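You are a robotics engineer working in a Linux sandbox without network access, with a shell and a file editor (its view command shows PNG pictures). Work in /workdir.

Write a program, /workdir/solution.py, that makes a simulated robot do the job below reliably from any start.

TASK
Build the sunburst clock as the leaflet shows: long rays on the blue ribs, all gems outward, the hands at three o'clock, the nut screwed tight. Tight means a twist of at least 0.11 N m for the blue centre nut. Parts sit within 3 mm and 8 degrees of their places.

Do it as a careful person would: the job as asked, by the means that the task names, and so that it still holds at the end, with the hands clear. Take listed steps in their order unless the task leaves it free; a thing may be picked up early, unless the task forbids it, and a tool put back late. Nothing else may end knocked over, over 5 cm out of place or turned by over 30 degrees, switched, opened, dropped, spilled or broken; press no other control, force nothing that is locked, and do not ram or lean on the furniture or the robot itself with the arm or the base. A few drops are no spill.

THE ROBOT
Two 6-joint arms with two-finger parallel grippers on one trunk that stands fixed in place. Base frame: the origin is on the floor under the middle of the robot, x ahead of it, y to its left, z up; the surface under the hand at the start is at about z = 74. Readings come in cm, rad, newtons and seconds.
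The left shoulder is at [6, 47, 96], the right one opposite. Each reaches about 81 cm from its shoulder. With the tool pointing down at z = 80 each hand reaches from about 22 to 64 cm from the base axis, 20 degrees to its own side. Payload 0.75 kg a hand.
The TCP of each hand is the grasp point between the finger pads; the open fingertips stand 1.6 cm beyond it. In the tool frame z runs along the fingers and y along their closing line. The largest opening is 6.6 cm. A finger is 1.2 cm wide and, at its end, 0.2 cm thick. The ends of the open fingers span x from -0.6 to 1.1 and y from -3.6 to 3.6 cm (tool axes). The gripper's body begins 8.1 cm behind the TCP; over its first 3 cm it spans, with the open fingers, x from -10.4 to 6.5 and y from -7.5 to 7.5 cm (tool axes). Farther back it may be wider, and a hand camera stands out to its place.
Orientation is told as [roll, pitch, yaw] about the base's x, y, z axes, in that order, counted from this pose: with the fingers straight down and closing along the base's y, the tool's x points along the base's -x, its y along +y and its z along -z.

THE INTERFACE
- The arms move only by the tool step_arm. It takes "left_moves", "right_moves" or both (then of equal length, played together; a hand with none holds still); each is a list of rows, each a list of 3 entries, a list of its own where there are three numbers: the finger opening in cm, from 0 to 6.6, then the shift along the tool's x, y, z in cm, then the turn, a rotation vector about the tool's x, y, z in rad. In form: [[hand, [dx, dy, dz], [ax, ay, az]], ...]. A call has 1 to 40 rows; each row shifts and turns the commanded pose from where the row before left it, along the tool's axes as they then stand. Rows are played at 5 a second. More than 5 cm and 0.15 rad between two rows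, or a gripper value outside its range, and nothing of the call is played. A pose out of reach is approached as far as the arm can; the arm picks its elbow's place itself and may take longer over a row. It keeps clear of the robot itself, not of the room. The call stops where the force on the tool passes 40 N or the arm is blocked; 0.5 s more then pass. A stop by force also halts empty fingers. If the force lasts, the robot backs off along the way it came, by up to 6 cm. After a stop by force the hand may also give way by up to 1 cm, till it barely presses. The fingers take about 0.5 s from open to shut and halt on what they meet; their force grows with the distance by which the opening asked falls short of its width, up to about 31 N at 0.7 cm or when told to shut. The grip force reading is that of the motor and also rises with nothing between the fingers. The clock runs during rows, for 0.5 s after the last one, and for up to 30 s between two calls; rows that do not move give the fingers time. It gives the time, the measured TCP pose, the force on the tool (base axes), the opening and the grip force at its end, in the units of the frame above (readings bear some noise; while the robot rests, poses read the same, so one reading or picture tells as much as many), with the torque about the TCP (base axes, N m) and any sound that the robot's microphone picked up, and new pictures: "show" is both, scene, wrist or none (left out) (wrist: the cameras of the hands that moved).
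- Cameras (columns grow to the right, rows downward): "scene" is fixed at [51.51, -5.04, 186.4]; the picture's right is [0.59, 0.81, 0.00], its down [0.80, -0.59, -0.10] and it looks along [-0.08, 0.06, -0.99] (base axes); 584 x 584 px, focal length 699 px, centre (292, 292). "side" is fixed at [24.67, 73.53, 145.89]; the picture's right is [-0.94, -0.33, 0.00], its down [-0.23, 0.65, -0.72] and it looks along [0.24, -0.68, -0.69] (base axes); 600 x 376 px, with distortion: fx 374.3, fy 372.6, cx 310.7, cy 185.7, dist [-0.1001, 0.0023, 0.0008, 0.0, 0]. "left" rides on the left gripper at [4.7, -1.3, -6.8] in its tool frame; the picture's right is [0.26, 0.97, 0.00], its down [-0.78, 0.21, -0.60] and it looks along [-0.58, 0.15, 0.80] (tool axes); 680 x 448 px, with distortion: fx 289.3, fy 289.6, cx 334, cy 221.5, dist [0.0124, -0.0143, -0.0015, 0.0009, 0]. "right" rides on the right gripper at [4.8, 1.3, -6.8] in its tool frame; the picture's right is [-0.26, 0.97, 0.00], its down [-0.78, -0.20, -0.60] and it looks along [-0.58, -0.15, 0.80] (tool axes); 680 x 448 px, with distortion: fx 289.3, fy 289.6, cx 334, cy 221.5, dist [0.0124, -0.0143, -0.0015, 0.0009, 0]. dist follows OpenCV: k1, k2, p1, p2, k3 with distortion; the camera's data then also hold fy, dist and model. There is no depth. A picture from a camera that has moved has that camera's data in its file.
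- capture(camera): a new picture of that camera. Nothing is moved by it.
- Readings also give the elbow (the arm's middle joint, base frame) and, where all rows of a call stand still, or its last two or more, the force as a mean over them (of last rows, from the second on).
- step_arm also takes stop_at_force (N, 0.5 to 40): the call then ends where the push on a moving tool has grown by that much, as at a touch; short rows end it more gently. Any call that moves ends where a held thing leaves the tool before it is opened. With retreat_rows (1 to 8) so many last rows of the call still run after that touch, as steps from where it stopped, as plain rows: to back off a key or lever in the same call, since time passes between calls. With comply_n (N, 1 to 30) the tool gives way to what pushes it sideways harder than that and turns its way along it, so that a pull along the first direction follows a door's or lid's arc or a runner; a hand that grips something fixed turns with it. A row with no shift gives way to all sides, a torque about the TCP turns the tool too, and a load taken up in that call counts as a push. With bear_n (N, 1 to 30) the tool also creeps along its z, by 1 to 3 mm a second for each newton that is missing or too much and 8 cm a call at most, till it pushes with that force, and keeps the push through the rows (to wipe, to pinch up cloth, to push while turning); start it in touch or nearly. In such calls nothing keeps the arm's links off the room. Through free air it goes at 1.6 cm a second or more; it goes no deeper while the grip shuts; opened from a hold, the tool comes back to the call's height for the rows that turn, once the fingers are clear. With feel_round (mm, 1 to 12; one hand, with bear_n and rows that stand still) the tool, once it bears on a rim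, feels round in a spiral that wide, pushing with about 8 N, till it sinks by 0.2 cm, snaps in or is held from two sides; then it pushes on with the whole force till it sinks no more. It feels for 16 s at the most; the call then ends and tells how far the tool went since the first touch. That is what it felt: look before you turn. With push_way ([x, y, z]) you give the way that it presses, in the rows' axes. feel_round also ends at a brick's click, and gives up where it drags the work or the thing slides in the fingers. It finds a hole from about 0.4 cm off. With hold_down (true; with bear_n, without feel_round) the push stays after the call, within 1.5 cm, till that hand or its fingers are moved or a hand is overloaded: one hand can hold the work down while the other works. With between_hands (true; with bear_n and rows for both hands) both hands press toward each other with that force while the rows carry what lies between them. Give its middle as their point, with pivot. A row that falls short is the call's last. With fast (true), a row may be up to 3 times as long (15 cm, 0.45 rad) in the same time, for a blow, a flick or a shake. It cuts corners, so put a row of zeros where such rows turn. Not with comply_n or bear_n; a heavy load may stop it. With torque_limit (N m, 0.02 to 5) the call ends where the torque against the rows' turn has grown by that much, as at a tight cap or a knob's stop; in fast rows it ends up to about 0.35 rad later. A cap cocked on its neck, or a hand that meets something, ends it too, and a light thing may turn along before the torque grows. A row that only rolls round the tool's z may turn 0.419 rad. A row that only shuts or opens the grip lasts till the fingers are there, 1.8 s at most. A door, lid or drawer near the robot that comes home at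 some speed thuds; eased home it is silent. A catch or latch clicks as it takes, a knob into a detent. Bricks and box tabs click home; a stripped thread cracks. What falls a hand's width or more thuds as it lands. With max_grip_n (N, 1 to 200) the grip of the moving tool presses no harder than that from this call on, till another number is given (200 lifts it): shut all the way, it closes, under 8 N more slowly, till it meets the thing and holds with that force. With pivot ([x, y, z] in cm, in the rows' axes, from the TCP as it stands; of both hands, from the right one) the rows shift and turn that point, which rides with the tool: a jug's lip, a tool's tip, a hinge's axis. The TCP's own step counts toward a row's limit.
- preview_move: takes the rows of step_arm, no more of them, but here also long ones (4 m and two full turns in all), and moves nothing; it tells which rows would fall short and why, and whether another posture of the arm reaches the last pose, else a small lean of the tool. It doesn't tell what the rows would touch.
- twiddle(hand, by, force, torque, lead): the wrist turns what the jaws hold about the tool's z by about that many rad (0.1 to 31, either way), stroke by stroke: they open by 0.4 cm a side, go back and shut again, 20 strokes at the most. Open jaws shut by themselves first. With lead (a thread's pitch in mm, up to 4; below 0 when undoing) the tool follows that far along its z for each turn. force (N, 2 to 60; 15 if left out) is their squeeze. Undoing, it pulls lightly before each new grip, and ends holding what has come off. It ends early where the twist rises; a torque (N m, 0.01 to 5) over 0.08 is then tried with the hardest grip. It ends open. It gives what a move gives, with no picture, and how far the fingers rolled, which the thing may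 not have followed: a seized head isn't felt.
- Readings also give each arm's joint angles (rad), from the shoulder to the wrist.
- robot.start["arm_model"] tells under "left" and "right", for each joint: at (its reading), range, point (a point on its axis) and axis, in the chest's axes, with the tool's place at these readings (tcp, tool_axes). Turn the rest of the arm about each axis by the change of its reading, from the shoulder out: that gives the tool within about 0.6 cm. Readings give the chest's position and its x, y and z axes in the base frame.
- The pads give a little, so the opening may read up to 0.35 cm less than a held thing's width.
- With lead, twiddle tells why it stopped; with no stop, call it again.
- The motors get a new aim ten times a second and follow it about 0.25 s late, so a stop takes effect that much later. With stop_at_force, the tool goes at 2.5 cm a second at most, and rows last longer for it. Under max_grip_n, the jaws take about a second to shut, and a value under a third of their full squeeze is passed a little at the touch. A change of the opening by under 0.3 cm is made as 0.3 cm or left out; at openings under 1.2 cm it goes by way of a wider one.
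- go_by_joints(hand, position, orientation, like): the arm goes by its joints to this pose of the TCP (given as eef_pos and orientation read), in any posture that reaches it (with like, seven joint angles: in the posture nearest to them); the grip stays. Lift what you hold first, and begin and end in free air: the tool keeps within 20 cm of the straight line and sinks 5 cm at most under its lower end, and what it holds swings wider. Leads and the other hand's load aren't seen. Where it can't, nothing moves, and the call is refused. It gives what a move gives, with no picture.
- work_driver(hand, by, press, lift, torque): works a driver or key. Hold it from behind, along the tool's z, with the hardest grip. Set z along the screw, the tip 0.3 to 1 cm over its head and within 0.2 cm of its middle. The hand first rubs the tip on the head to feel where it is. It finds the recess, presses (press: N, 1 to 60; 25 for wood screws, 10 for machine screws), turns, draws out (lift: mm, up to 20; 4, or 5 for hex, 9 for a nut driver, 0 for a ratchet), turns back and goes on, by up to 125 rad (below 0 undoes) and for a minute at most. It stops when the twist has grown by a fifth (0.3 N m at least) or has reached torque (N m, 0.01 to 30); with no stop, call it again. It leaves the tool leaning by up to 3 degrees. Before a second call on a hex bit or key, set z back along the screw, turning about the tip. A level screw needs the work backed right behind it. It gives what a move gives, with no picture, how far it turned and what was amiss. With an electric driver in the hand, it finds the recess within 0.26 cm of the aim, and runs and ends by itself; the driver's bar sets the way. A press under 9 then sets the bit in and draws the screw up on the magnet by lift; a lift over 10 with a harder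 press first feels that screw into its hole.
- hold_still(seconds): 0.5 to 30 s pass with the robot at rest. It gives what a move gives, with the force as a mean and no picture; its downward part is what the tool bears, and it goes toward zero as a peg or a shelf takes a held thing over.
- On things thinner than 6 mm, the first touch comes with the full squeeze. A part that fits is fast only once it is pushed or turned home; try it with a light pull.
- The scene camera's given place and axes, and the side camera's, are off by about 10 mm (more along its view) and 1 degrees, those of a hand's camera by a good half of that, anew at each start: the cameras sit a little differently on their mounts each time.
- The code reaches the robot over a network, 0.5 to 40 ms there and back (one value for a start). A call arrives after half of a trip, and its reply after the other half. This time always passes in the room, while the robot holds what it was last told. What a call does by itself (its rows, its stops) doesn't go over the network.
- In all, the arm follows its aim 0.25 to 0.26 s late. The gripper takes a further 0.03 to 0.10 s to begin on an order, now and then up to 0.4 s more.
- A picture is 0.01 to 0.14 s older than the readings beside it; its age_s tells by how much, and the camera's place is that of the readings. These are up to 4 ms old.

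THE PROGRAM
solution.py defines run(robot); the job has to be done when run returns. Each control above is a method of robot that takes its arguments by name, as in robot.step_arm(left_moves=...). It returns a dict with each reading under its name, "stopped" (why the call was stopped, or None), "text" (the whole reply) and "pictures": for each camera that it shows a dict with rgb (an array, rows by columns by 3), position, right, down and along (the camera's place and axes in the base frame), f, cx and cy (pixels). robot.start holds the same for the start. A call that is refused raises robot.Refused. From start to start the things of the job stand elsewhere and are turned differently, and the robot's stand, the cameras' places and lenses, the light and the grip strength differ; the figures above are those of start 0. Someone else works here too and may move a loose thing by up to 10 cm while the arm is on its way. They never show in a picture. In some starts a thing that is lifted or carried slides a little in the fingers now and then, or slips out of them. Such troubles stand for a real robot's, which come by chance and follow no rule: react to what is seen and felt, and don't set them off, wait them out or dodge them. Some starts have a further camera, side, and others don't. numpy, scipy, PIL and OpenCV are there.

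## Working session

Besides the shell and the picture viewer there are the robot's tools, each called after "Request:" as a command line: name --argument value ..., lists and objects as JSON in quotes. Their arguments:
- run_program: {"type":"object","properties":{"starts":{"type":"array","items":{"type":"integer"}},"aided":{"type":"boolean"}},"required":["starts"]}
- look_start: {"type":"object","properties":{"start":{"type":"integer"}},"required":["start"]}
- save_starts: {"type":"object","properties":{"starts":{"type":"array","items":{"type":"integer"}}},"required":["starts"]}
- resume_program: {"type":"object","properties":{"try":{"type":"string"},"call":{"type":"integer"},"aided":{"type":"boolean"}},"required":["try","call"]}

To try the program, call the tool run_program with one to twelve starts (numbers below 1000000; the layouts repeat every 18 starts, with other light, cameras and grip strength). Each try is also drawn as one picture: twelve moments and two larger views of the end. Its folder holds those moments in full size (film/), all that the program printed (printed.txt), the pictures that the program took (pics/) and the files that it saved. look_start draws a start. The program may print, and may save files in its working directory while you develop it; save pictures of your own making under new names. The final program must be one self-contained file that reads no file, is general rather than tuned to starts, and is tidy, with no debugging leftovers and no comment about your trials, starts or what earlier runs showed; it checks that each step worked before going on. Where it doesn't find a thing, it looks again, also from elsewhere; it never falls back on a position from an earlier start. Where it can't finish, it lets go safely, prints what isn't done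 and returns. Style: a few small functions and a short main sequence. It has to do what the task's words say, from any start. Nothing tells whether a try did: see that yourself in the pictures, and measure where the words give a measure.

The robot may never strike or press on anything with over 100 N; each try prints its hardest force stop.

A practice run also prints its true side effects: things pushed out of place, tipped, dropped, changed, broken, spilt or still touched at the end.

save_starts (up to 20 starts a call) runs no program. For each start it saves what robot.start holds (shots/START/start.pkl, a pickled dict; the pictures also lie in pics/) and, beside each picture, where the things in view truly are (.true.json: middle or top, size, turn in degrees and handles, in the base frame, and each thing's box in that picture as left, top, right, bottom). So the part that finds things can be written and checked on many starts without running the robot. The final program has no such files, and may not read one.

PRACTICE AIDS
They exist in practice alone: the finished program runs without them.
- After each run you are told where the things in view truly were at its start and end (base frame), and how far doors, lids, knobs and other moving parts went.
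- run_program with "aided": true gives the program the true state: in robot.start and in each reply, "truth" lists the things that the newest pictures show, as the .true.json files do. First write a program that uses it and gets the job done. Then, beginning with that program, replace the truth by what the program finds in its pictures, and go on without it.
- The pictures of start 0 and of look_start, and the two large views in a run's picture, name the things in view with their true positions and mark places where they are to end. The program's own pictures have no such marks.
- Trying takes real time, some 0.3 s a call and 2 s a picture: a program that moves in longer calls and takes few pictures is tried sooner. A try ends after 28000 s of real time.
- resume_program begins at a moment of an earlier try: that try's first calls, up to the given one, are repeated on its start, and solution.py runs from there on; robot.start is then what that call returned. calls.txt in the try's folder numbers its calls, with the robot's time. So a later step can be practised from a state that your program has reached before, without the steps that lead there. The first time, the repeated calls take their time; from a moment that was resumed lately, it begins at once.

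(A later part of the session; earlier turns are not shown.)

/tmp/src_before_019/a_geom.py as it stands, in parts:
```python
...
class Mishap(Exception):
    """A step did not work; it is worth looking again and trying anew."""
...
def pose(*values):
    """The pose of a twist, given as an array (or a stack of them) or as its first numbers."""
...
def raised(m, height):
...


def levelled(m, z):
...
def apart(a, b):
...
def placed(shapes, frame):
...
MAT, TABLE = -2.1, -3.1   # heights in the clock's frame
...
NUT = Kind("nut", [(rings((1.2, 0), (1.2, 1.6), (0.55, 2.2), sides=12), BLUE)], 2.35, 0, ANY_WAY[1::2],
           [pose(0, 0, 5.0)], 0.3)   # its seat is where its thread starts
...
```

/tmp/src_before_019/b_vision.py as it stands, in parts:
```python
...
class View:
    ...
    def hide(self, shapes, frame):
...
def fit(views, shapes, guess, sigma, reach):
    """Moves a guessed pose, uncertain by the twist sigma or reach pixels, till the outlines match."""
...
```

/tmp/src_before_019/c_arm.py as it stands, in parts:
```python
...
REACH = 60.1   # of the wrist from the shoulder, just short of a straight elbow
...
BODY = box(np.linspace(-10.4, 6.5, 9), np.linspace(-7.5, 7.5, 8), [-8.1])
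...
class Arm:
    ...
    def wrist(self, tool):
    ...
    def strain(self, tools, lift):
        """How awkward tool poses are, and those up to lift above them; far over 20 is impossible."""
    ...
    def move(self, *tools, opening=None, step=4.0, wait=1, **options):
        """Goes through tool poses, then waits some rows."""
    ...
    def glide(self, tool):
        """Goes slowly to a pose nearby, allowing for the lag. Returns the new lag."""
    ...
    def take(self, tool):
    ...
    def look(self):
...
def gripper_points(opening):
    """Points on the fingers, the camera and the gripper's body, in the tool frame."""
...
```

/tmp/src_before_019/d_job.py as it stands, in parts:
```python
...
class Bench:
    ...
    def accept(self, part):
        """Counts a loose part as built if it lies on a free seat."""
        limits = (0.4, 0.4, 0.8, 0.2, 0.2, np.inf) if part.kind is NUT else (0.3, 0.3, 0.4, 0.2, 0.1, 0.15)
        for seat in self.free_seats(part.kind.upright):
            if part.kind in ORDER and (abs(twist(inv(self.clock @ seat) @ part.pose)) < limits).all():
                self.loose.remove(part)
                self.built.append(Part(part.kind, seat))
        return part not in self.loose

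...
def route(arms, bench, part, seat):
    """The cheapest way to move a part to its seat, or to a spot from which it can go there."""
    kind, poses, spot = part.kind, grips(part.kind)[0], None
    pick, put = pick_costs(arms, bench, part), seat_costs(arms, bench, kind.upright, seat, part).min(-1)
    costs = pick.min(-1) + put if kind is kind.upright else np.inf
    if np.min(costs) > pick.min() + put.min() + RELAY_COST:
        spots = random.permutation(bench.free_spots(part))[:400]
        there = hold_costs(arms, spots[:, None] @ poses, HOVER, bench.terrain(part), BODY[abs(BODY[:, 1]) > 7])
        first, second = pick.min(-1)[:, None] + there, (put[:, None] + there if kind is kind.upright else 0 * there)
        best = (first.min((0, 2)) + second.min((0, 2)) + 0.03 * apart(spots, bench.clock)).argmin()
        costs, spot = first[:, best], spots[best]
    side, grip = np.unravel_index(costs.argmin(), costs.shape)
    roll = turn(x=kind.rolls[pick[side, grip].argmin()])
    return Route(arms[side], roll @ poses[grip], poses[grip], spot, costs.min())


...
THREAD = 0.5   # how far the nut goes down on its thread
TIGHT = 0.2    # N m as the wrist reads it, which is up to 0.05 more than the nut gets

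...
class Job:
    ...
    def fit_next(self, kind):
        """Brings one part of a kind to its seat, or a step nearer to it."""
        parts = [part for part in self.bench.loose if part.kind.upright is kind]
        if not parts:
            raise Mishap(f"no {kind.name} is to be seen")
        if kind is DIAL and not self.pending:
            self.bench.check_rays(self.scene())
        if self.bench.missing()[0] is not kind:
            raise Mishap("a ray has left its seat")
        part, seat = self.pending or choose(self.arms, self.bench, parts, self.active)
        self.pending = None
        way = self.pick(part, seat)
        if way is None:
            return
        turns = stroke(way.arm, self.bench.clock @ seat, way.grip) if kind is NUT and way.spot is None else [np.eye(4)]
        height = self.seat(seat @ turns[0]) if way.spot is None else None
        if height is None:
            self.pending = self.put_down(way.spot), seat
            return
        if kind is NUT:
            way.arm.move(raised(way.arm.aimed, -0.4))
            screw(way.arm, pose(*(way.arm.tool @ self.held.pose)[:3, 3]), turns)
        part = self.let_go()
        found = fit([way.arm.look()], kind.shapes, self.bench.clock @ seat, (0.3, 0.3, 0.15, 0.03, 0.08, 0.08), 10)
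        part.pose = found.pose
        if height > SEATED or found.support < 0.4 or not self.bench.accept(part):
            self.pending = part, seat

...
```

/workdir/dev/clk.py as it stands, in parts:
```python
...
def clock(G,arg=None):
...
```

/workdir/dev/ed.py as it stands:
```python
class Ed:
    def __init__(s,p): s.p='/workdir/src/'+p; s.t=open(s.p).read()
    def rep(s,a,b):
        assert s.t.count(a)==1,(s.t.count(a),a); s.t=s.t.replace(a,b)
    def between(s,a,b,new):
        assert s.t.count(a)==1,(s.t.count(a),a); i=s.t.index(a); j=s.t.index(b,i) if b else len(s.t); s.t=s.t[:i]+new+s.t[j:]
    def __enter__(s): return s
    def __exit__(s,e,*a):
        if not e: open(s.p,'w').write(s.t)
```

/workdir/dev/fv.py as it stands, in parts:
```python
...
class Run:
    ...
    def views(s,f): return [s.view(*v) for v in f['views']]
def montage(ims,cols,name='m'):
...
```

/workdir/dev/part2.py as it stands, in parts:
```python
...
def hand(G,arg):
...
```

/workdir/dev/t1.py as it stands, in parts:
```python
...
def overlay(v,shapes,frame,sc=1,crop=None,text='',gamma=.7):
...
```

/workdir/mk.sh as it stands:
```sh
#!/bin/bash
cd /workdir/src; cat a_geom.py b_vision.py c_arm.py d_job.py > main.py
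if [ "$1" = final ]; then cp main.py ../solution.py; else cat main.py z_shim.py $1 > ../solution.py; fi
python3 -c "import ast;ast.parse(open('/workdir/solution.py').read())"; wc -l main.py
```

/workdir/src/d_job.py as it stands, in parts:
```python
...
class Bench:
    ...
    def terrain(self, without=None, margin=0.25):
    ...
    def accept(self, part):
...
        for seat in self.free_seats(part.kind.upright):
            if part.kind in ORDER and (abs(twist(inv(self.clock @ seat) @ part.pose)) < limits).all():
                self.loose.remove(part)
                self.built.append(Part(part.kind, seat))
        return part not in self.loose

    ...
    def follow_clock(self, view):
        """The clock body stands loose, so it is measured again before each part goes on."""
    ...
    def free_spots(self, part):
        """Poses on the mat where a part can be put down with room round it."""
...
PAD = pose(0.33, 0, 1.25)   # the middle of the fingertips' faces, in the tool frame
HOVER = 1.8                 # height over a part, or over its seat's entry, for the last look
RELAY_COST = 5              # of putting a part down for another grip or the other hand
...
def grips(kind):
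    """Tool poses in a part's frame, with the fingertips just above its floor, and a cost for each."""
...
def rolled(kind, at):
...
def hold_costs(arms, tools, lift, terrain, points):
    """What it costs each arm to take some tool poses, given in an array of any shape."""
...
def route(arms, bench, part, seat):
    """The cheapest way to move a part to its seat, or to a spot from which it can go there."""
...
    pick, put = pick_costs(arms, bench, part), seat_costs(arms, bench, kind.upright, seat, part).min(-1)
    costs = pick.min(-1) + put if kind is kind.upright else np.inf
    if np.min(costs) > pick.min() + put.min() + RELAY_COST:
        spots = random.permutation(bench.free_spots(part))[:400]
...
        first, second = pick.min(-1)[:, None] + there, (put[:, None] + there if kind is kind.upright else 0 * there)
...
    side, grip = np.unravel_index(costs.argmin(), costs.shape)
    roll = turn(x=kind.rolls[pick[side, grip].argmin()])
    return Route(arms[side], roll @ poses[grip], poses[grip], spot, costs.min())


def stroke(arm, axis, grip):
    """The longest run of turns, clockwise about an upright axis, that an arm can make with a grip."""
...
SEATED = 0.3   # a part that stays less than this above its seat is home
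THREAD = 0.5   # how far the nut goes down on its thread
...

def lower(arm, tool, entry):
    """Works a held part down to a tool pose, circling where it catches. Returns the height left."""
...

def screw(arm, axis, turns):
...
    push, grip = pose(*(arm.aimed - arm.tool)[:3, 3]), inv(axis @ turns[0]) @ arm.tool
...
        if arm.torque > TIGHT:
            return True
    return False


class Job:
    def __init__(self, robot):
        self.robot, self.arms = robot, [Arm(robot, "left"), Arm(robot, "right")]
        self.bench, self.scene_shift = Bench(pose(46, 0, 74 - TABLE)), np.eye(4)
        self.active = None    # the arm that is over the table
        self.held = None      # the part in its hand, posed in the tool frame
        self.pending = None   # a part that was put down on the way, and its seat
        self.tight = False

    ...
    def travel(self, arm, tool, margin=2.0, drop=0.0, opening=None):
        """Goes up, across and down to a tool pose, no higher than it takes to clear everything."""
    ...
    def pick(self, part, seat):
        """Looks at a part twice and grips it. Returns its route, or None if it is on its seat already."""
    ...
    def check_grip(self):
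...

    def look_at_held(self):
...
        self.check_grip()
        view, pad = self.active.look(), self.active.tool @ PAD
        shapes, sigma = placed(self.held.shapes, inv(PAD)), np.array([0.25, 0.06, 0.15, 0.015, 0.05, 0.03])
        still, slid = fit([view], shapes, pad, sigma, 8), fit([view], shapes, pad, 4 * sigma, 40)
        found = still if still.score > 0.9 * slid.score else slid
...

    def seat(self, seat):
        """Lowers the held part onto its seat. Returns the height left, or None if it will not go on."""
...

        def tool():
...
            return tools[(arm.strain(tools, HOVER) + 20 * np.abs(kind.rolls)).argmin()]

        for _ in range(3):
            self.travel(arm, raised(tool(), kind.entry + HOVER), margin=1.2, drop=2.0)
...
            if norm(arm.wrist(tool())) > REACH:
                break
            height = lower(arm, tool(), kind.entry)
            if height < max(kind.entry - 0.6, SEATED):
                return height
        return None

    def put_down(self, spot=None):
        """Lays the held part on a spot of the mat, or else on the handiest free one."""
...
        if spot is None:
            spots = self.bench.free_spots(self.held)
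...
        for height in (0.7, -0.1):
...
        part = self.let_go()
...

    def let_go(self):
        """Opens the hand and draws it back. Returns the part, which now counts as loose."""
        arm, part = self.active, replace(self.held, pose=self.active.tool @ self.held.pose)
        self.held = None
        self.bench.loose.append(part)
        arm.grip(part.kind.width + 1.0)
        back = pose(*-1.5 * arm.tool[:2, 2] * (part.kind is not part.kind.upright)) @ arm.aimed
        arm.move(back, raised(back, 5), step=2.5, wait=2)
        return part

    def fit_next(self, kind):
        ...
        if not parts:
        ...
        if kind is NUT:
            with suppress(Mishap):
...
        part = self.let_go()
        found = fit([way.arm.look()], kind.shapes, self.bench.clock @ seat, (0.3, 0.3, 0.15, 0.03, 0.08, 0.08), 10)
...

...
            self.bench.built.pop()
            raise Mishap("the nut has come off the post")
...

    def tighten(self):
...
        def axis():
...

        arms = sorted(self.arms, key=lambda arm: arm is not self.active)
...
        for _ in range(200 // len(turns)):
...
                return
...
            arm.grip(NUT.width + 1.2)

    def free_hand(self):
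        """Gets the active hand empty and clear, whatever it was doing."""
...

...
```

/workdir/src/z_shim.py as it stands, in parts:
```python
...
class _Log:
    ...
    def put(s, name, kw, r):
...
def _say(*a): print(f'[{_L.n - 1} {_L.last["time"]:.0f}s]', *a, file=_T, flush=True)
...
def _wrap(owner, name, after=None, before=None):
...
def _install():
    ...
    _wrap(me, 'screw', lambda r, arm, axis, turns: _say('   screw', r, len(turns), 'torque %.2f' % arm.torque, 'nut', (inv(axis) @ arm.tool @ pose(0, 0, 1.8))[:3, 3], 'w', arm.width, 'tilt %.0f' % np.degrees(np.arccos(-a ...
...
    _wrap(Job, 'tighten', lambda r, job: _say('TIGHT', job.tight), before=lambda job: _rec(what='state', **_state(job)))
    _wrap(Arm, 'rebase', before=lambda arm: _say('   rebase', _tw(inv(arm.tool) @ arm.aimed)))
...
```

View /workdir/pics/m.png

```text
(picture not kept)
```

```bash
cd /workdir/dev && cp -r ../src /tmp/src_before_019 && python3 - <<'E'
from ed import Ed
with Ed('d_job.py') as e:
    e.rep('''        """Counts a loose part as built if it lies on a free seat."""
        limits = (0.4, 0.4, 0.8, 0.2, 0.2, np.inf) if part.kind is NUT else (0.3, 0.3, 0.4, 0.2, 0.1, 0.15)
''','''        """Counts a loose part as built if it lies on a free seat. A nut there may be on its thread."""
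        limits = (1.1, 1.1, 1.8, 1, 1, np.inf) if part.kind is NUT else (0.3, 0.3, 0.4, 0.2, 0.1, 0.15)
''')
    e.rep('''    kind, poses, spot = part.kind, grips(part.kind)[0], None
''','''    kind, (poses, own), spot = part.kind, grips(part.kind), None
''')
    e.between('''        there = hold_costs(arms, spots[:, None] @ poses''','''    side, grip = np.unravel_index''','''        there = hold_costs(arms, spots[:, None] @ poses, HOVER, bench.terrain(part), BODY[abs(BODY[:, 1]) > 7]) + own / 2
        first, second = pick.min(-1)[:, None] + there, (put[:, None] + there if kind is kind.upright else 0 * there)
        totals = first.min((0, 2)) + second.min((0, 2)) + 0.03 * apart(spots, bench.clock)
        if totals.min() + RELAY_COST / 2 < np.min(costs):
            costs, spot = first[:, totals.argmin()], spots[totals.argmin()]
''')
    e.rep('''TIGHT = 0.2    # N m as the wrist reads it, which is up to 0.05 more than the nut gets''',
          '''TIGHT = 0.18   # N m as the wrist reads it, which is up to 0.05 more than the nut gets''')
    e.between('def screw(','class Job:','''def screw(arm, axis, turns):
    """Makes a stroke with the gripped nut, step by step and pushing lightly. Tells whether it came tight."""
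    push, grip = pose(*(arm.aimed - arm.tool)[:3, 3]), inv(axis @ turns[0]) @ arm.tool
    for tool in raised(push, -0.3) @ axis @ turns[1:] @ grip:
        arm.move(tool)
        if arm.torque > TIGHT:
            return True
    return False


''')
    e.between('    def look_at_held(self):','    def let_go(self):','''    def look_at_held(self):
        """Measures the held part, which may have slid, and the clock. Returns the part's pose in the hand."""
        self.check_grip()
        view, pad = self.active.look(), self.active.tool @ PAD
        shapes, sigma = placed(self.held.shapes, inv(PAD)), np.array([0.25, 0.06, 0.15, 0.015, 0.05, 0.03])
        still, slid = fit([view], shapes, pad, sigma, 8), fit([view], shapes, pad, 4 * sigma, 40)
        found = still if still.score > 0.9 * slid.score else slid
        if found.support < 0.3 or apart(found.pose, pad) > 0.8:
            raise Mishap(f"the {self.held.kind.name} has slid too far in the hand")
        self.bench.follow_clock(view.hide(shapes, found.pose))
        return inv(self.active.tool) @ found.pose @ inv(PAD) @ self.held.pose

    def seat(self, seat):
        """Lowers the held part onto its seat. Returns the height left, or None if it will not go on."""
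        arm, kind, in_hand = self.active, self.held.kind, self.held.pose

        def tool():
            tools = rolled(kind, self.bench.clock @ seat) @ inv(in_hand)
            return tools[(arm.strain(tools, HOVER) + 20 * np.abs(kind.rolls)).argmin()]

        for _ in range(3):
            self.travel(arm, raised(tool(), kind.entry + HOVER), margin=1.2, drop=2.0)
            in_hand = self.look_at_held()
            if norm(arm.wrist(tool())) > REACH:
                break
            height = lower(arm, tool(), kind.entry)
            if height < max(kind.entry - 0.6, SEATED):
                return height
        return None

    def put_down(self, spot=None):
        """Lays the held part on a spot of the mat, or else on the handiest free one."""
        arm, kind, grip = self.active, self.held.kind, inv(self.held.pose)
        if spot is None:
            spots = self.bench.free_spots(self.held)
            costs = hold_costs([arm], spots @ grip, HOVER, self.bench.terrain(), gripper_points(kind.width + 1.3))[0]
            spot = spots[(costs + 0.05 * apart(spots, arm.tool)).argmin()]
        self.travel(arm, raised(spot @ grip, HOVER), drop=2.5)
        for height in (0.7, -0.1):
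            arm.glide(raised(spot @ grip, height))
        part = self.let_go()
        part.kind, part.pose = kind.upright, levelled(spot, self.bench.clock[2, 3] + MAT - kind.upright.bottom)
        return part

''')
    e.rep('''            way.arm.move(raised(way.arm.aimed, -0.4))
            screw(way.arm, pose(*(way.arm.tool @ self.held.pose)[:3, 3]), turns)
''','''            with suppress(Mishap):
                screw(way.arm, self.bench.clock @ seat, turns)
''')
    e.between('    def tighten(self):','    def free_hand(self):','''    def look_at_nut(self):
        """Measures the clock and the nut on its post. Returns how far down its thread the nut is."""
        view = self.active.look()
        self.bench.follow_clock(view)
        seat = self.bench.clock @ NUT.seats[0]
        found = fit([view], NUT.shapes, raised(seat, -THREAD / 2), (0.15, 0.15, 0.4, 0.02, 0.02, 0.3), 10)
        if found.support < 0.3:
            self.bench.built.pop()
            raise Mishap("the nut has come off the post")
        return (seat - found.pose)[2, 3]

    def tighten(self):
        """Screws the nut down till two strokes running find it tight, and it is seen to be low."""
        def axis():
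            return raised(self.bench.clock @ NUT.seats[0], -THREAD / 2)

        arms = sorted(self.arms, key=lambda arm: arm is not self.active)
        arm, grip = max(product(arms, grips(NUT)[0][:7]), key=lambda choice: len(stroke(choice[0], axis(), choice[1])))
        turns, tight_strokes = stroke(arm, axis(), grip), 0
        for _ in range(200 // len(turns)):
            self.travel(arm, raised(axis() @ turns[0] @ grip, HOVER + THREAD), margin=0.5, opening=NUT.width + 1.2)
            depth = self.look_at_nut()
            if tight_strokes == 2:
                self.tight = depth > THREAD / 2
                return
            arm.take(axis() @ turns[0] @ grip)
            tight_strokes = tight_strokes + 1 if screw(arm, axis(), turns) else 0
            arm.grip(NUT.width + 1.2)

''')
with Ed('z_shim.py') as e:
    e.rep("    _wrap(Job, 'tighten',","    _wrap(Job, 'look_at_nut', lambda r, job: _say('   depth %.2f' % r))\n    _wrap(Job, 'tighten',")
E
cd .. && ./mk.sh && cat dev/sim.py | head -120; grep -n "MISHAP\|NEXT\|PUT\|BUILT\|located" /tmp/sim7/trace.txt | cut -c1-140 | head -60
```

```text
1090 main.py
"""crude kinematic stand-in: python3 sim.py START [event...]"""
import sys,os,time; sys.path.insert(0,'/workdir/dev')
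from t1 import truth,pickle,np,cv2
import runpy,types
G=types.SimpleNamespace(**runpy.run_path('/workdir/src/main.py')); globals().update({k:v for k,v in vars(G).items() if k[0]!='_'})
NAME={'long ray':LONG,'short ray':SHORT,'clock dial':DIAL,'hour hand':HOUR,'minute hand':MINUTE,'blue centre nut':NUT}
class Fake:
    class Refused(Exception): pass
    def __init__(s,n,events):
        s.start=pickle.load(open(f'/workdir/shots/{n}/start.pkl','rb')); s.arms={k:Arm(s,k) for k in ('left','right')}; T=truth(n); s.t=0; s.ev=events; s.screwed=0; s.picks=0
        mh=[t for t in T if t['name']=='minute hand'][0]['centre']; s.clock=pose(mh[0]-.6,mh[1]+37.2,77.1); s.parts=[]; s.rng=np.random.default_rng(n)
        for t in T:
            k=NAME[t['name']]; p=Part(k,pose(*t['centre'][:2],75-k.bottom,0,0,np.radians(t['yaw']+90))@pose({HOUR:-1.25,MINUTE:-2.15}.get(k,0))); s.parts.append(p)
            if t['tilt']==90: p.pose=raised(p.pose,.07)@turn(x=np.pi/2)
        for a in s.arms.values(): a.offsets=s.rng.normal(size=6)*OFFSET_SIGMA*.6; a.cmd=a.forward(a.joints); a.cam=a.mount; a.mount=a.mount@pose(s.rng.normal(size=6)*MOUNT_SIGMA*.6); a.held=None
    def reply(s,stopped=None):
        r=dict(time=s.t,stopped=stopped,text='',pictures={})
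        for k,a in s.arms.items():
            m=a.forward(a.joints); r[k+'_eef_pos']=m[:3,3].tolist(); r[k+'_orientation']=Rotation.from_matrix((m@DOWN)[:3,:3]).as_euler('xyz').tolist(); r[k+'_opening']=a.width; r[k+'_wrist_force']=[0,0,0]; r[k+'_ft_torque']=[0,0,max(s.screwed-39,0)]
        return r
    def drop(s,p):
        for seat in p.kind.seats:
            e=twist(inv(s.clock@seat)@p.pose)
            if norm(e[:2])<.25 and abs(e[2])<1 and (abs(e[5])<.1 or p.kind is NUT): p.pose=s.clock@seat@pose(0,0,-s.screwed/78*(p.kind is NUT),0,0,e[5]*(p.kind is NUT)); return
        k=round(np.arctan2(p.pose[2,1],p.pose[2,2])/(np.pi/2)); z=78.1 if norm(p.pose[:2,3]-s.clock[:2,3])<10 else 75
        p.pose=pose(*p.pose[:2,3],z-p.kind.bottom+.07*(k%2),0,0,np.arctan2(p.pose[1,0],p.pose[0,0]))@turn(x=k*np.pi/2)
    def step_arm(s,left_moves=None,right_moves=None,**kw):
        for k,rows in (('left',left_moves),('right',right_moves)):
            a=s.arms[k]
            for o,d,w in rows or []:
                assert norm(d)<=5 and (norm(w)<=.15 or norm(w[:2])==0 and abs(w[2])<=.419) and 0<=o<=6.6 and len(rows)<=40,(o,d,w)
                a.cmd=a.cmd@pose(*d,*w); q=a.inverse(a.cmd,99); assert norm(a.wrist(a.cmd))<60.55 and abs(q[5])<3.05 and abs(q[5]-a.joints[5])<1,(a.wrist(a.cmd),q); s.t+=.2
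                if norm(d)+norm(w)>0: q=a.inverse(a.cmd@pose(s.rng.normal(size=6)*([.04]*3+[.002]*3)),99); a.joints=np.clip(a.joints,q+1e-3*np.array([-3,-6,-9,-1,0,-3]),q+1e-3*np.array([3,27,-4,5,12,3]))
                if a.held:
                    p,h=a.held; old=p.pose; p.pose=a.tool@h
                    if p.kind is NUT and apart(p.pose,raised(s.clock,5))<.9:
                        s.screwed-=twist(inv(old)@p.pose)[5]
                        if s.screwed>39 and 'torque_limit' in kw: a.cmd=a.forward(a.joints); return s.reply('torque grew')
                    if o>p.kind.width: a.held=None; s.drop(p)
                    elif f'slip{s.picks}' in s.ev and p.pose[2,3]>79.5: s.ev.remove(f'slip{s.picks}'); a.held=None; s.drop(p); a.width=0; return s.reply('left the tool')
                    elif f'slide{s.picks}' in s.ev and p.pose[2,3]>79: s.ev.remove(f'slide{s.picks}'); a.held=(p,pose(.5,0,.2,0,.15)@h)
                elif o<a.width:
                    for p in s.parts:
                        h=inv(a.tool)@p.pose
                        if o<p.kind.width<a.width and abs(h[1,3])<.7 and abs(h[0,3])<3 and abs(h[2,3]-1.3)<2:
                            h[1,3]=0; a.held=(p,h); s.picks+=1
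                            if p.kind in (LONG,SHORT):
                                R=h[:3,:3]; j=abs(R[1]).argmax(); y=np.array([0,np.sign(R[1,j]),0]); h[:3,:3]=Rotation.align_vectors([y],[R[:,j]])[0].as_matrix()@R
                a.width=a.held[0].kind.width-.1 if a.held else o
        s.t+=.5; return s.reply()
    def twiddle(s,hand,**kw):
        a=s.arms[hand]
        if a.held: s.drop(a.held[0]); a.held=None
        a.width=3.2; return {**s.reply(),'text':'the twist rose'}
    def capture(s,camera):
        p=dict(s.start['pictures'][camera]); p.pop('dist',0); p['fy']=p['f']; im=np.zeros_like(p['rgb'])+np.uint8([215,165,100]); a=s.arms.get(camera); place=camera_place(p)
        if a:
            place=a.tool@a.mount; m=a.forward(a.joints)@a.cam; p.update(position=m[:3,3],right=m[:3,0],down=m[:3,1],along=m[:3,2])
            if f'move{s.picks}' in s.ev:
                s.ev.remove(f'move{s.picks}'); q=min(s.parts,key=lambda q:norm(q.pose[:3,3]-a.tool[:3,3])); q.pose=pose(-3,4)@q.pose
        v=View(p,place); big=cv2.resize(im,None,fx=2,fy=2)
        def paint(pts,fr,c):
            w=apply(fr,pts); w=w[apply(inv(place),w)[:,2]>.5]
            if len(w)>2: fill(big,v.project(w)*2+.5,c)
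        paint(box(np.linspace(-16,16,9),np.linspace(-45,45,19),[-2.1]),s.clock,(170,80,85))
        for pts,c in CLOCK: paint(pts,s.clock,{GREY:(55,55,58),BRIGHT:(235,235,235),BLUE:(60,120,230),None:(120,90,20)}[c])
        for q in sorted(s.parts,key=lambda q:q.pose[2,3]):
            sh=q.kind.shapes
            if q.pose[2,2]<.3 and q.kind in (LONG,SHORT):
                top=apply(inv(q.pose),place[None,:3,3])[0,2]>.6; side=sh[0][0][apply(q.pose,sh[0][0])[:,2]>q.pose[2,3]]; sh=[sh[0],(side,PALE),*sh[1:]] if top else [sh[-1],sh[0],(side,PALE)]
            for pts,c in sh: paint(pts,q.pose,{GLOSSY_BLACK:(30,30,30),MIRROR:(120,110,100),ANY:(10,10,10),GREY:(190,160,160),PALE:(240,240,240),DARK:(30,30,30),BLUE:(30,100,220),PINK:(240,50,140),None:(170,120,120)}[c])
        if a:
            for pts,c in finger_shapes(a.width): paint(pts,a.tool,(35,32,32))
        p['rgb']=np.clip(cv2.resize(big,None,fx=.5,fy=.5,interpolation=cv2.INTER_AREA)+s.rng.normal(size=im.shape)*3,0,255).astype(np.uint8)
        return dict(text='',stopped=None,pictures={camera:p})
if __name__=='__main__':
    os.makedirs(f'/tmp/sim{sys.argv[1]}',exist_ok=True); os.chdir(f'/tmp/sim{sys.argv[1]}'); f=Fake(int(sys.argv[1]),sys.argv[2:])
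    try: runpy.run_path('/workdir/solution.py')['run'](f)
    finally: print('seated',sum(any(norm((p.pose-f.clock@t)[:3,3])<.01 for t in p.kind.seats) for p in f.parts),'picks',f.picks,'screwed',f.screwed)
35:[32 65s] NEXT long ray
61:[35 78s]    located long ray [53.8  18.49 75.66  0.16  0.07 -0.03] tilt 0
66:[37 80s]    located long ray [53.8  18.49 75.64  0.14 -0.01 -0.03] tilt 0
79:[48 96s] BUILT long ray 1
80:[48 96s] NEXT long ray
106:[50 104s]    located long ray [  50.42   15.2    75.62   -0.32   -0.22 -177.06] tilt 0
111:[52 106s]    located long ray [  50.41   15.21   75.64    0.25    0.05 -176.93] tilt 0
124:[63 120s] BUILT long ray 2
125:[63 120s] NEXT long ray
151:[65 126s]    located long ray [ 54.36  38.96  74.61  -0.02   0.23 168.99] tilt 0
158:[69 134s]    located long ray~ [ 53.9   38.74  75.49   0.82   4.25 -10.4 ] tilt 4
167:[78 148s] PUT DOWN long ray [50.59 11.71 75.63]
168:[78 148s] NEXT long ray
194:[80 154s]    located long ray [50.14 11.22 75.66 -1.25 -0.59 63.68] tilt 1
201:[84 162s] MISHAP the long ray is not where it was
206:[88 170s] NEXT long ray
232:[90 176s]    located long ray [53.79 23.49 75.62  0.04 -0.13 -1.19] tilt 0
237:[92 178s]    located long ray [53.8  23.5  75.62  0.05  0.11 -1.01] tilt 0
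246:[101 191s] PUT DOWN long ray [ 33.1  -18.3   75.63]
247:[101 191s] NEXT long ray
273:[104 203s]    located long ray [ 33.09 -18.18  75.65  -0.07  -0.02 -60.09] tilt 0
278:[106 205s]    located long ray [ 33.08 -18.18  75.64   0.11   0.11 -60.12] tilt 0
291:[117 219s] BUILT long ray 3
292:[117 219s] NEXT long ray
318:[120 231s]    located long ray [50.11 11.2  75.63 -0.03 -0.05 63.9 ] tilt 0
325:[124 239s] MISHAP the long ray is not where it was
331:[128 248s] NEXT long ray
357:[130 254s] MISHAP the long ray is not where it was
363:[134 263s] NEXT long ray
389:[136 269s] MISHAP the long ray is not where it was
395:[153 299s] NEXT long ray
421:[156 311s] MISHAP the short ray is not where it was
427:[160 321s] NEXT long ray
453:[162 327s] MISHAP the long ray is not where it was
459:[166 336s] NEXT long ray
485:[168 342s] MISHAP the long ray is not where it was
491:[172 350s] NEXT long ray
517:[174 356s] MISHAP the short ray is not where it was
523:[191 387s] NEXT long ray
549:[194 399s] MISHAP the short ray is not where it was
555:[198 409s] NEXT long ray
581:[200 415s] MISHAP the long ray is not where it was
587:[204 423s] NEXT long ray
613:[206 429s] MISHAP the short ray is not where it was
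619:[210 438s] NEXT long ray
645:[212 444s] MISHAP the short ray is not where it was
```

```bash
cd /workdir && sed -n 150,201p /tmp/sim7/trace.txt | cut -c1-170; cd dev && python3 fv.py 4 1.3 400 330 /tmp/sim7_start 2>/dev/null; python3 - <<'E'
from fv import *
r=Run('/tmp/sim7')
ims=[]
for n in (65,67,69,80,82,84):
    F=[f for f in r.fits if f['n']==n and f['name']!='gem']
    if not F: F=[f for f in r.fits if f['n']==n]
    if not F: continue
    f=max(F,key=lambda f:f['score'])
    ims.append(overlay(r.views(f)[-1],f['shapes'],f['pose'],1.2,(450,380),f"{f['n']} {f['by']} {f['support']:.2f}",gamma=1))
montage(ims,3)
E
```

```text
[65 126s]       fit gem_showing gem 1 sup 0.00 sc -7 at [55.36 38.77 74.6 ] moved [-0.09  0.   -0.01  0.08  0.05  0.04]
[65 126s]    located long ray [ 54.36  38.96  74.61  -0.02   0.23 168.99] tilt 0
[65 126s]       fit gem_showing gem 1 sup 0.10 sc 2 at [54.38 38.97 74.62] moved [-0.02 -0.01  0.   -0.05 -0.09 -0.08]
[67 130s]       fit gem_showing gem 1 sup 0.00 sc -5 at [54.36 38.96 74.61] moved [-0.  0.  0.  0.  0.  0.]
[67 130s]       fit gem_showing gem 1 sup 0.00 sc -6 at [54.36 38.96 74.61] moved [ 0.  0.  0.  0. -0.  0.]
[67 130s] route long ray~ [54.36 38.96 74.61] left grip [0.33 0.   1.5 ] tilt 0 to [-0.  -9.1] [ 50.59  11.71  75.92 -49.22 -28.42  55.27]
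[69 134s]       fit measure long ray~ 2 sup 0.53 sc 414 at [53.96 38.77 75.13] moved [-0.35 -0.26  0.43  0.1   0.26  0.02]
[69 134s]       fit measure long ray~ 2 sup 0.93 sc 496 at [53.9  38.74 75.49] moved [-0.41 -0.31  0.88  0.41  4.3   0.61]
[69 134s]    located long ray~ [ 53.9   38.74  75.49   0.82   4.25 -10.4 ] tilt 4
[70 135s]       glide left [54.33 38.65 77.66] err mm [ 0.99  0.59 -0.71] deg [-0.27 -0.31  0.18] lag [1.5  0.6  2.12] F [0, 0, 0]
[71 136s]       glide left [54.33 38.65 76.96] err mm [-0.26 -0.25  0.18] deg [ 0.03  0.23 -0.02] lag [1.26 0.34 2.29] F [0, 0, 0]
[72 137s]    grip 0 1.2 [54.3  38.62 76.98]
[74 143s]       fit look_at_held held 1 sup 0.73 sc 154 at [50.62 11.94 78.12] moved [-0.18  0.02  0.01 -0.1   1.08 -1.02]
[74 143s]       fit look_at_held held 1 sup 0.72 sc 157 at [50.75 12.14 78.1 ] moved [-0.42  0.03  0.03 -0.68  3.17 -1.29]
[75 144s]       glide left [49.58 12.41 77.52] err mm [ 0.55 -1.14 -0.42] deg [-0.05  0.17 -0.3 ] lag [ 1.95 -1.28  2.2 ] F [0, 0, 0]
[76 145s]       glide left [49.58 12.41 76.72] err mm [-0.31 -0.33  0.21] deg [ 0.28  0.02 -0.2 ] lag [ 1.65 -1.6   2.41] F [0, 0, 0]
[77 146s]    grip 2.2 2.2 [49.55 12.38 76.74]
[78 148s] PUT DOWN long ray [50.59 11.71 75.63]
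[78 148s] NEXT long ray
[78 148s] route long ray [50.59 11.71 75.63] left grip [ 0.9  -0.    1.41] tilt 33 to [-0.  -9.1] [ 33.1  -18.3   75.63   0.     0.   120.02]
[80 154s]       fit measure long ray 1 sup 0.85 sc 98 at [50.13 11.22 75.65] moved [ 0.11 -0.01  0.02 -0.02 -0.05 -1.29]
[80 154s]       fit measure long ray 1 sup 0.88 sc 103 at [50.14 11.23 75.66] moved [ 0.09 -0.01  0.08  0.1   0.07 -1.18]
[80 154s]       fit measure long ray 1 sup 0.76 sc 111 at [50.14 11.26 75.68] moved [-0.06  0.02  0.05 -0.04 -0.02 -1.24]
[80 154s]       fit measure long ray 1 sup 0.75 sc 107 at [50.18 11.34 75.74] moved [ 0.03  0.03  0.16 -1.39 -0.24 -1.2 ]
[80 154s]       fit measure long ray 1 sup 0.75 sc 103 at [50.14 11.24 75.66] moved [-0.09  0.02  0.03  0.04 -0.03 -1.23]
[80 154s]       fit measure long ray 1 sup 0.75 sc 115 at [50.14 11.22 75.66] moved [-0.1   0.01  0.01 -1.3   0.16 -1.32]
[80 154s]       fit measure long ray 1 sup 0.85 sc 98 at [50.12 11.2  75.64] moved [ 0.12 -0.01  0.01 -0.13  0.01 -1.26]
[80 154s]       fit measure long ray 1 sup 0.87 sc 95 at [50.15 11.26 75.68] moved [ 0.06 -0.02  0.03  0.65  0.09 -1.15]
[80 154s]       fit measure short ray 1 sup 0.64 sc 93 at [51.2  13.38 75.66] moved [-0.11 -0.07  0.03 -0.01  0.03 -1.06]
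[80 154s]       fit measure short ray 1 sup 0.65 sc 86 at [51.3  13.43 75.52] moved [-0.02 -0.13 -0.06 -2.66 -2.7  -0.2 ]
[80 154s]       fit measure short ray 1 sup 0.64 sc 73 at [51.18 13.33 75.62] moved [ 0.17  0.07 -0.01 -0.05  0.13 -1.23]
[80 154s]       fit measure short ray 1 sup 0.72 sc 63 at [51.07 13.27 75.79] moved [ 0.27 -0.    0.21 -1.1   9.84  1.76]
[80 154s]       fit measure short ray 1 sup 0.61 sc 54 at [49.61 10.16 75.65] moved [-0.12 -0.08  0.02  0.02  0.06 -0.89]
[80 154s]       fit measure short ray 1 sup 0.59 sc 49 at [49.56 10.13 75.66] moved [-0.17 -0.05  0.01  2.29  0.01 -0.88]
[80 154s]       fit measure short ray 1 sup 0.62 sc 45 at [49.7  10.32 75.62] moved [-0.06  0.09 -0.01 -0.03  0.15 -1.21]
[80 154s]       fit measure short ray 1 sup 0.73 sc 55 at [49.52 10.21 75.97] moved [ 0.11 -0.02  0.32 -1.78 -5.23 -2.49]
[80 154s]       fit gem_showing gem 1 sup 0.05 sc 4 at [50.13 11.22 75.65] moved [-0.  0.  0. -0. -0. -0.]
[80 154s]       fit gem_showing gem 1 sup 0.15 sc 3 at [50.26 11.45 75.66] moved [ 0.22 -0.03 -0.02  0.03 -0.07 -0.18]
[80 154s]       fit gem_showing gem 1 sup 0.15 sc 3 at [50.26 11.37 75.65] moved [ 0.18 -0.04 -0.01 -0.04 -0.06 -0.23]
[80 154s]       fit gem_showing gem 1 sup 0.05 sc 4 at [50.12 11.2  75.64] moved [ 0.  0.  0.  0.  0. -0.]
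[80 154s]       fit gem_showing gem 1 sup 0.10 sc 1 at [51.22 13.45 75.65] moved [ 0.07  0.01 -0.01  0.03  0.1  -0.06]
[80 154s]       fit gem_showing gem 1 sup 0.00 sc -5 at [51.18 13.33 75.62] moved [ 0.  0.  0. -0.  0. -0.]
[80 154s]       fit gem_showing gem 1 sup 0.00 sc -7 at [49.58 10.15 75.63] moved [-0.02  0.02 -0.02 -0.   -0.15 -0.03]
[80 154s]       fit gem_showing gem 1 sup 0.15 sc 3 at [49.52 10.21 75.97] moved [ 0.  0.  0. -0.  0.  0.]
[80 154s]    located long ray [50.14 11.22 75.66 -1.25 -0.59 63.68] tilt 1
[80 154s]       fit gem_showing gem 1 sup 0.15 sc 3 at [50.23 11.39 75.64] moved [ 0.19 -0.01 -0.01  0.06 -0.01 -0.09]
[82 158s]       fit gem_showing gem 1 sup 0.10 sc -3 at [50.16 11.25 75.64] moved [-0.04 -0.01 -0.    0.03  0.04 -0.04]
[82 158s]       fit gem_showing gem 1 sup 0.25 sc -1 at [50.17 11.34 75.65] moved [ 0.11  0.01  0.02 -0.05 -0.16 -0.01]
[82 158s] route long ray~ [50.14 11.22 75.66] left grip [-0.33  0.    1.5 ] tilt 0 to [-0.  -9.1] [ 50.59  11.71  75.92 -53.14 -14.25  27.7 ]
[84 162s]       fit measure long ray~ 2 sup 0.37 sc 424 at [50.18 11.37 75.79] moved [ 0.15  0.03  0.09 -0.36  0.03  0.01]
[84 162s]       fit measure long ray~ 2 sup 0.55 sc 435 at [50.22 11.36 75.79] moved [ 0.15 -0.01  0.13 -3.75  0.06  0.09]
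[84 162s] MISHAP the long ray is not where it was
```

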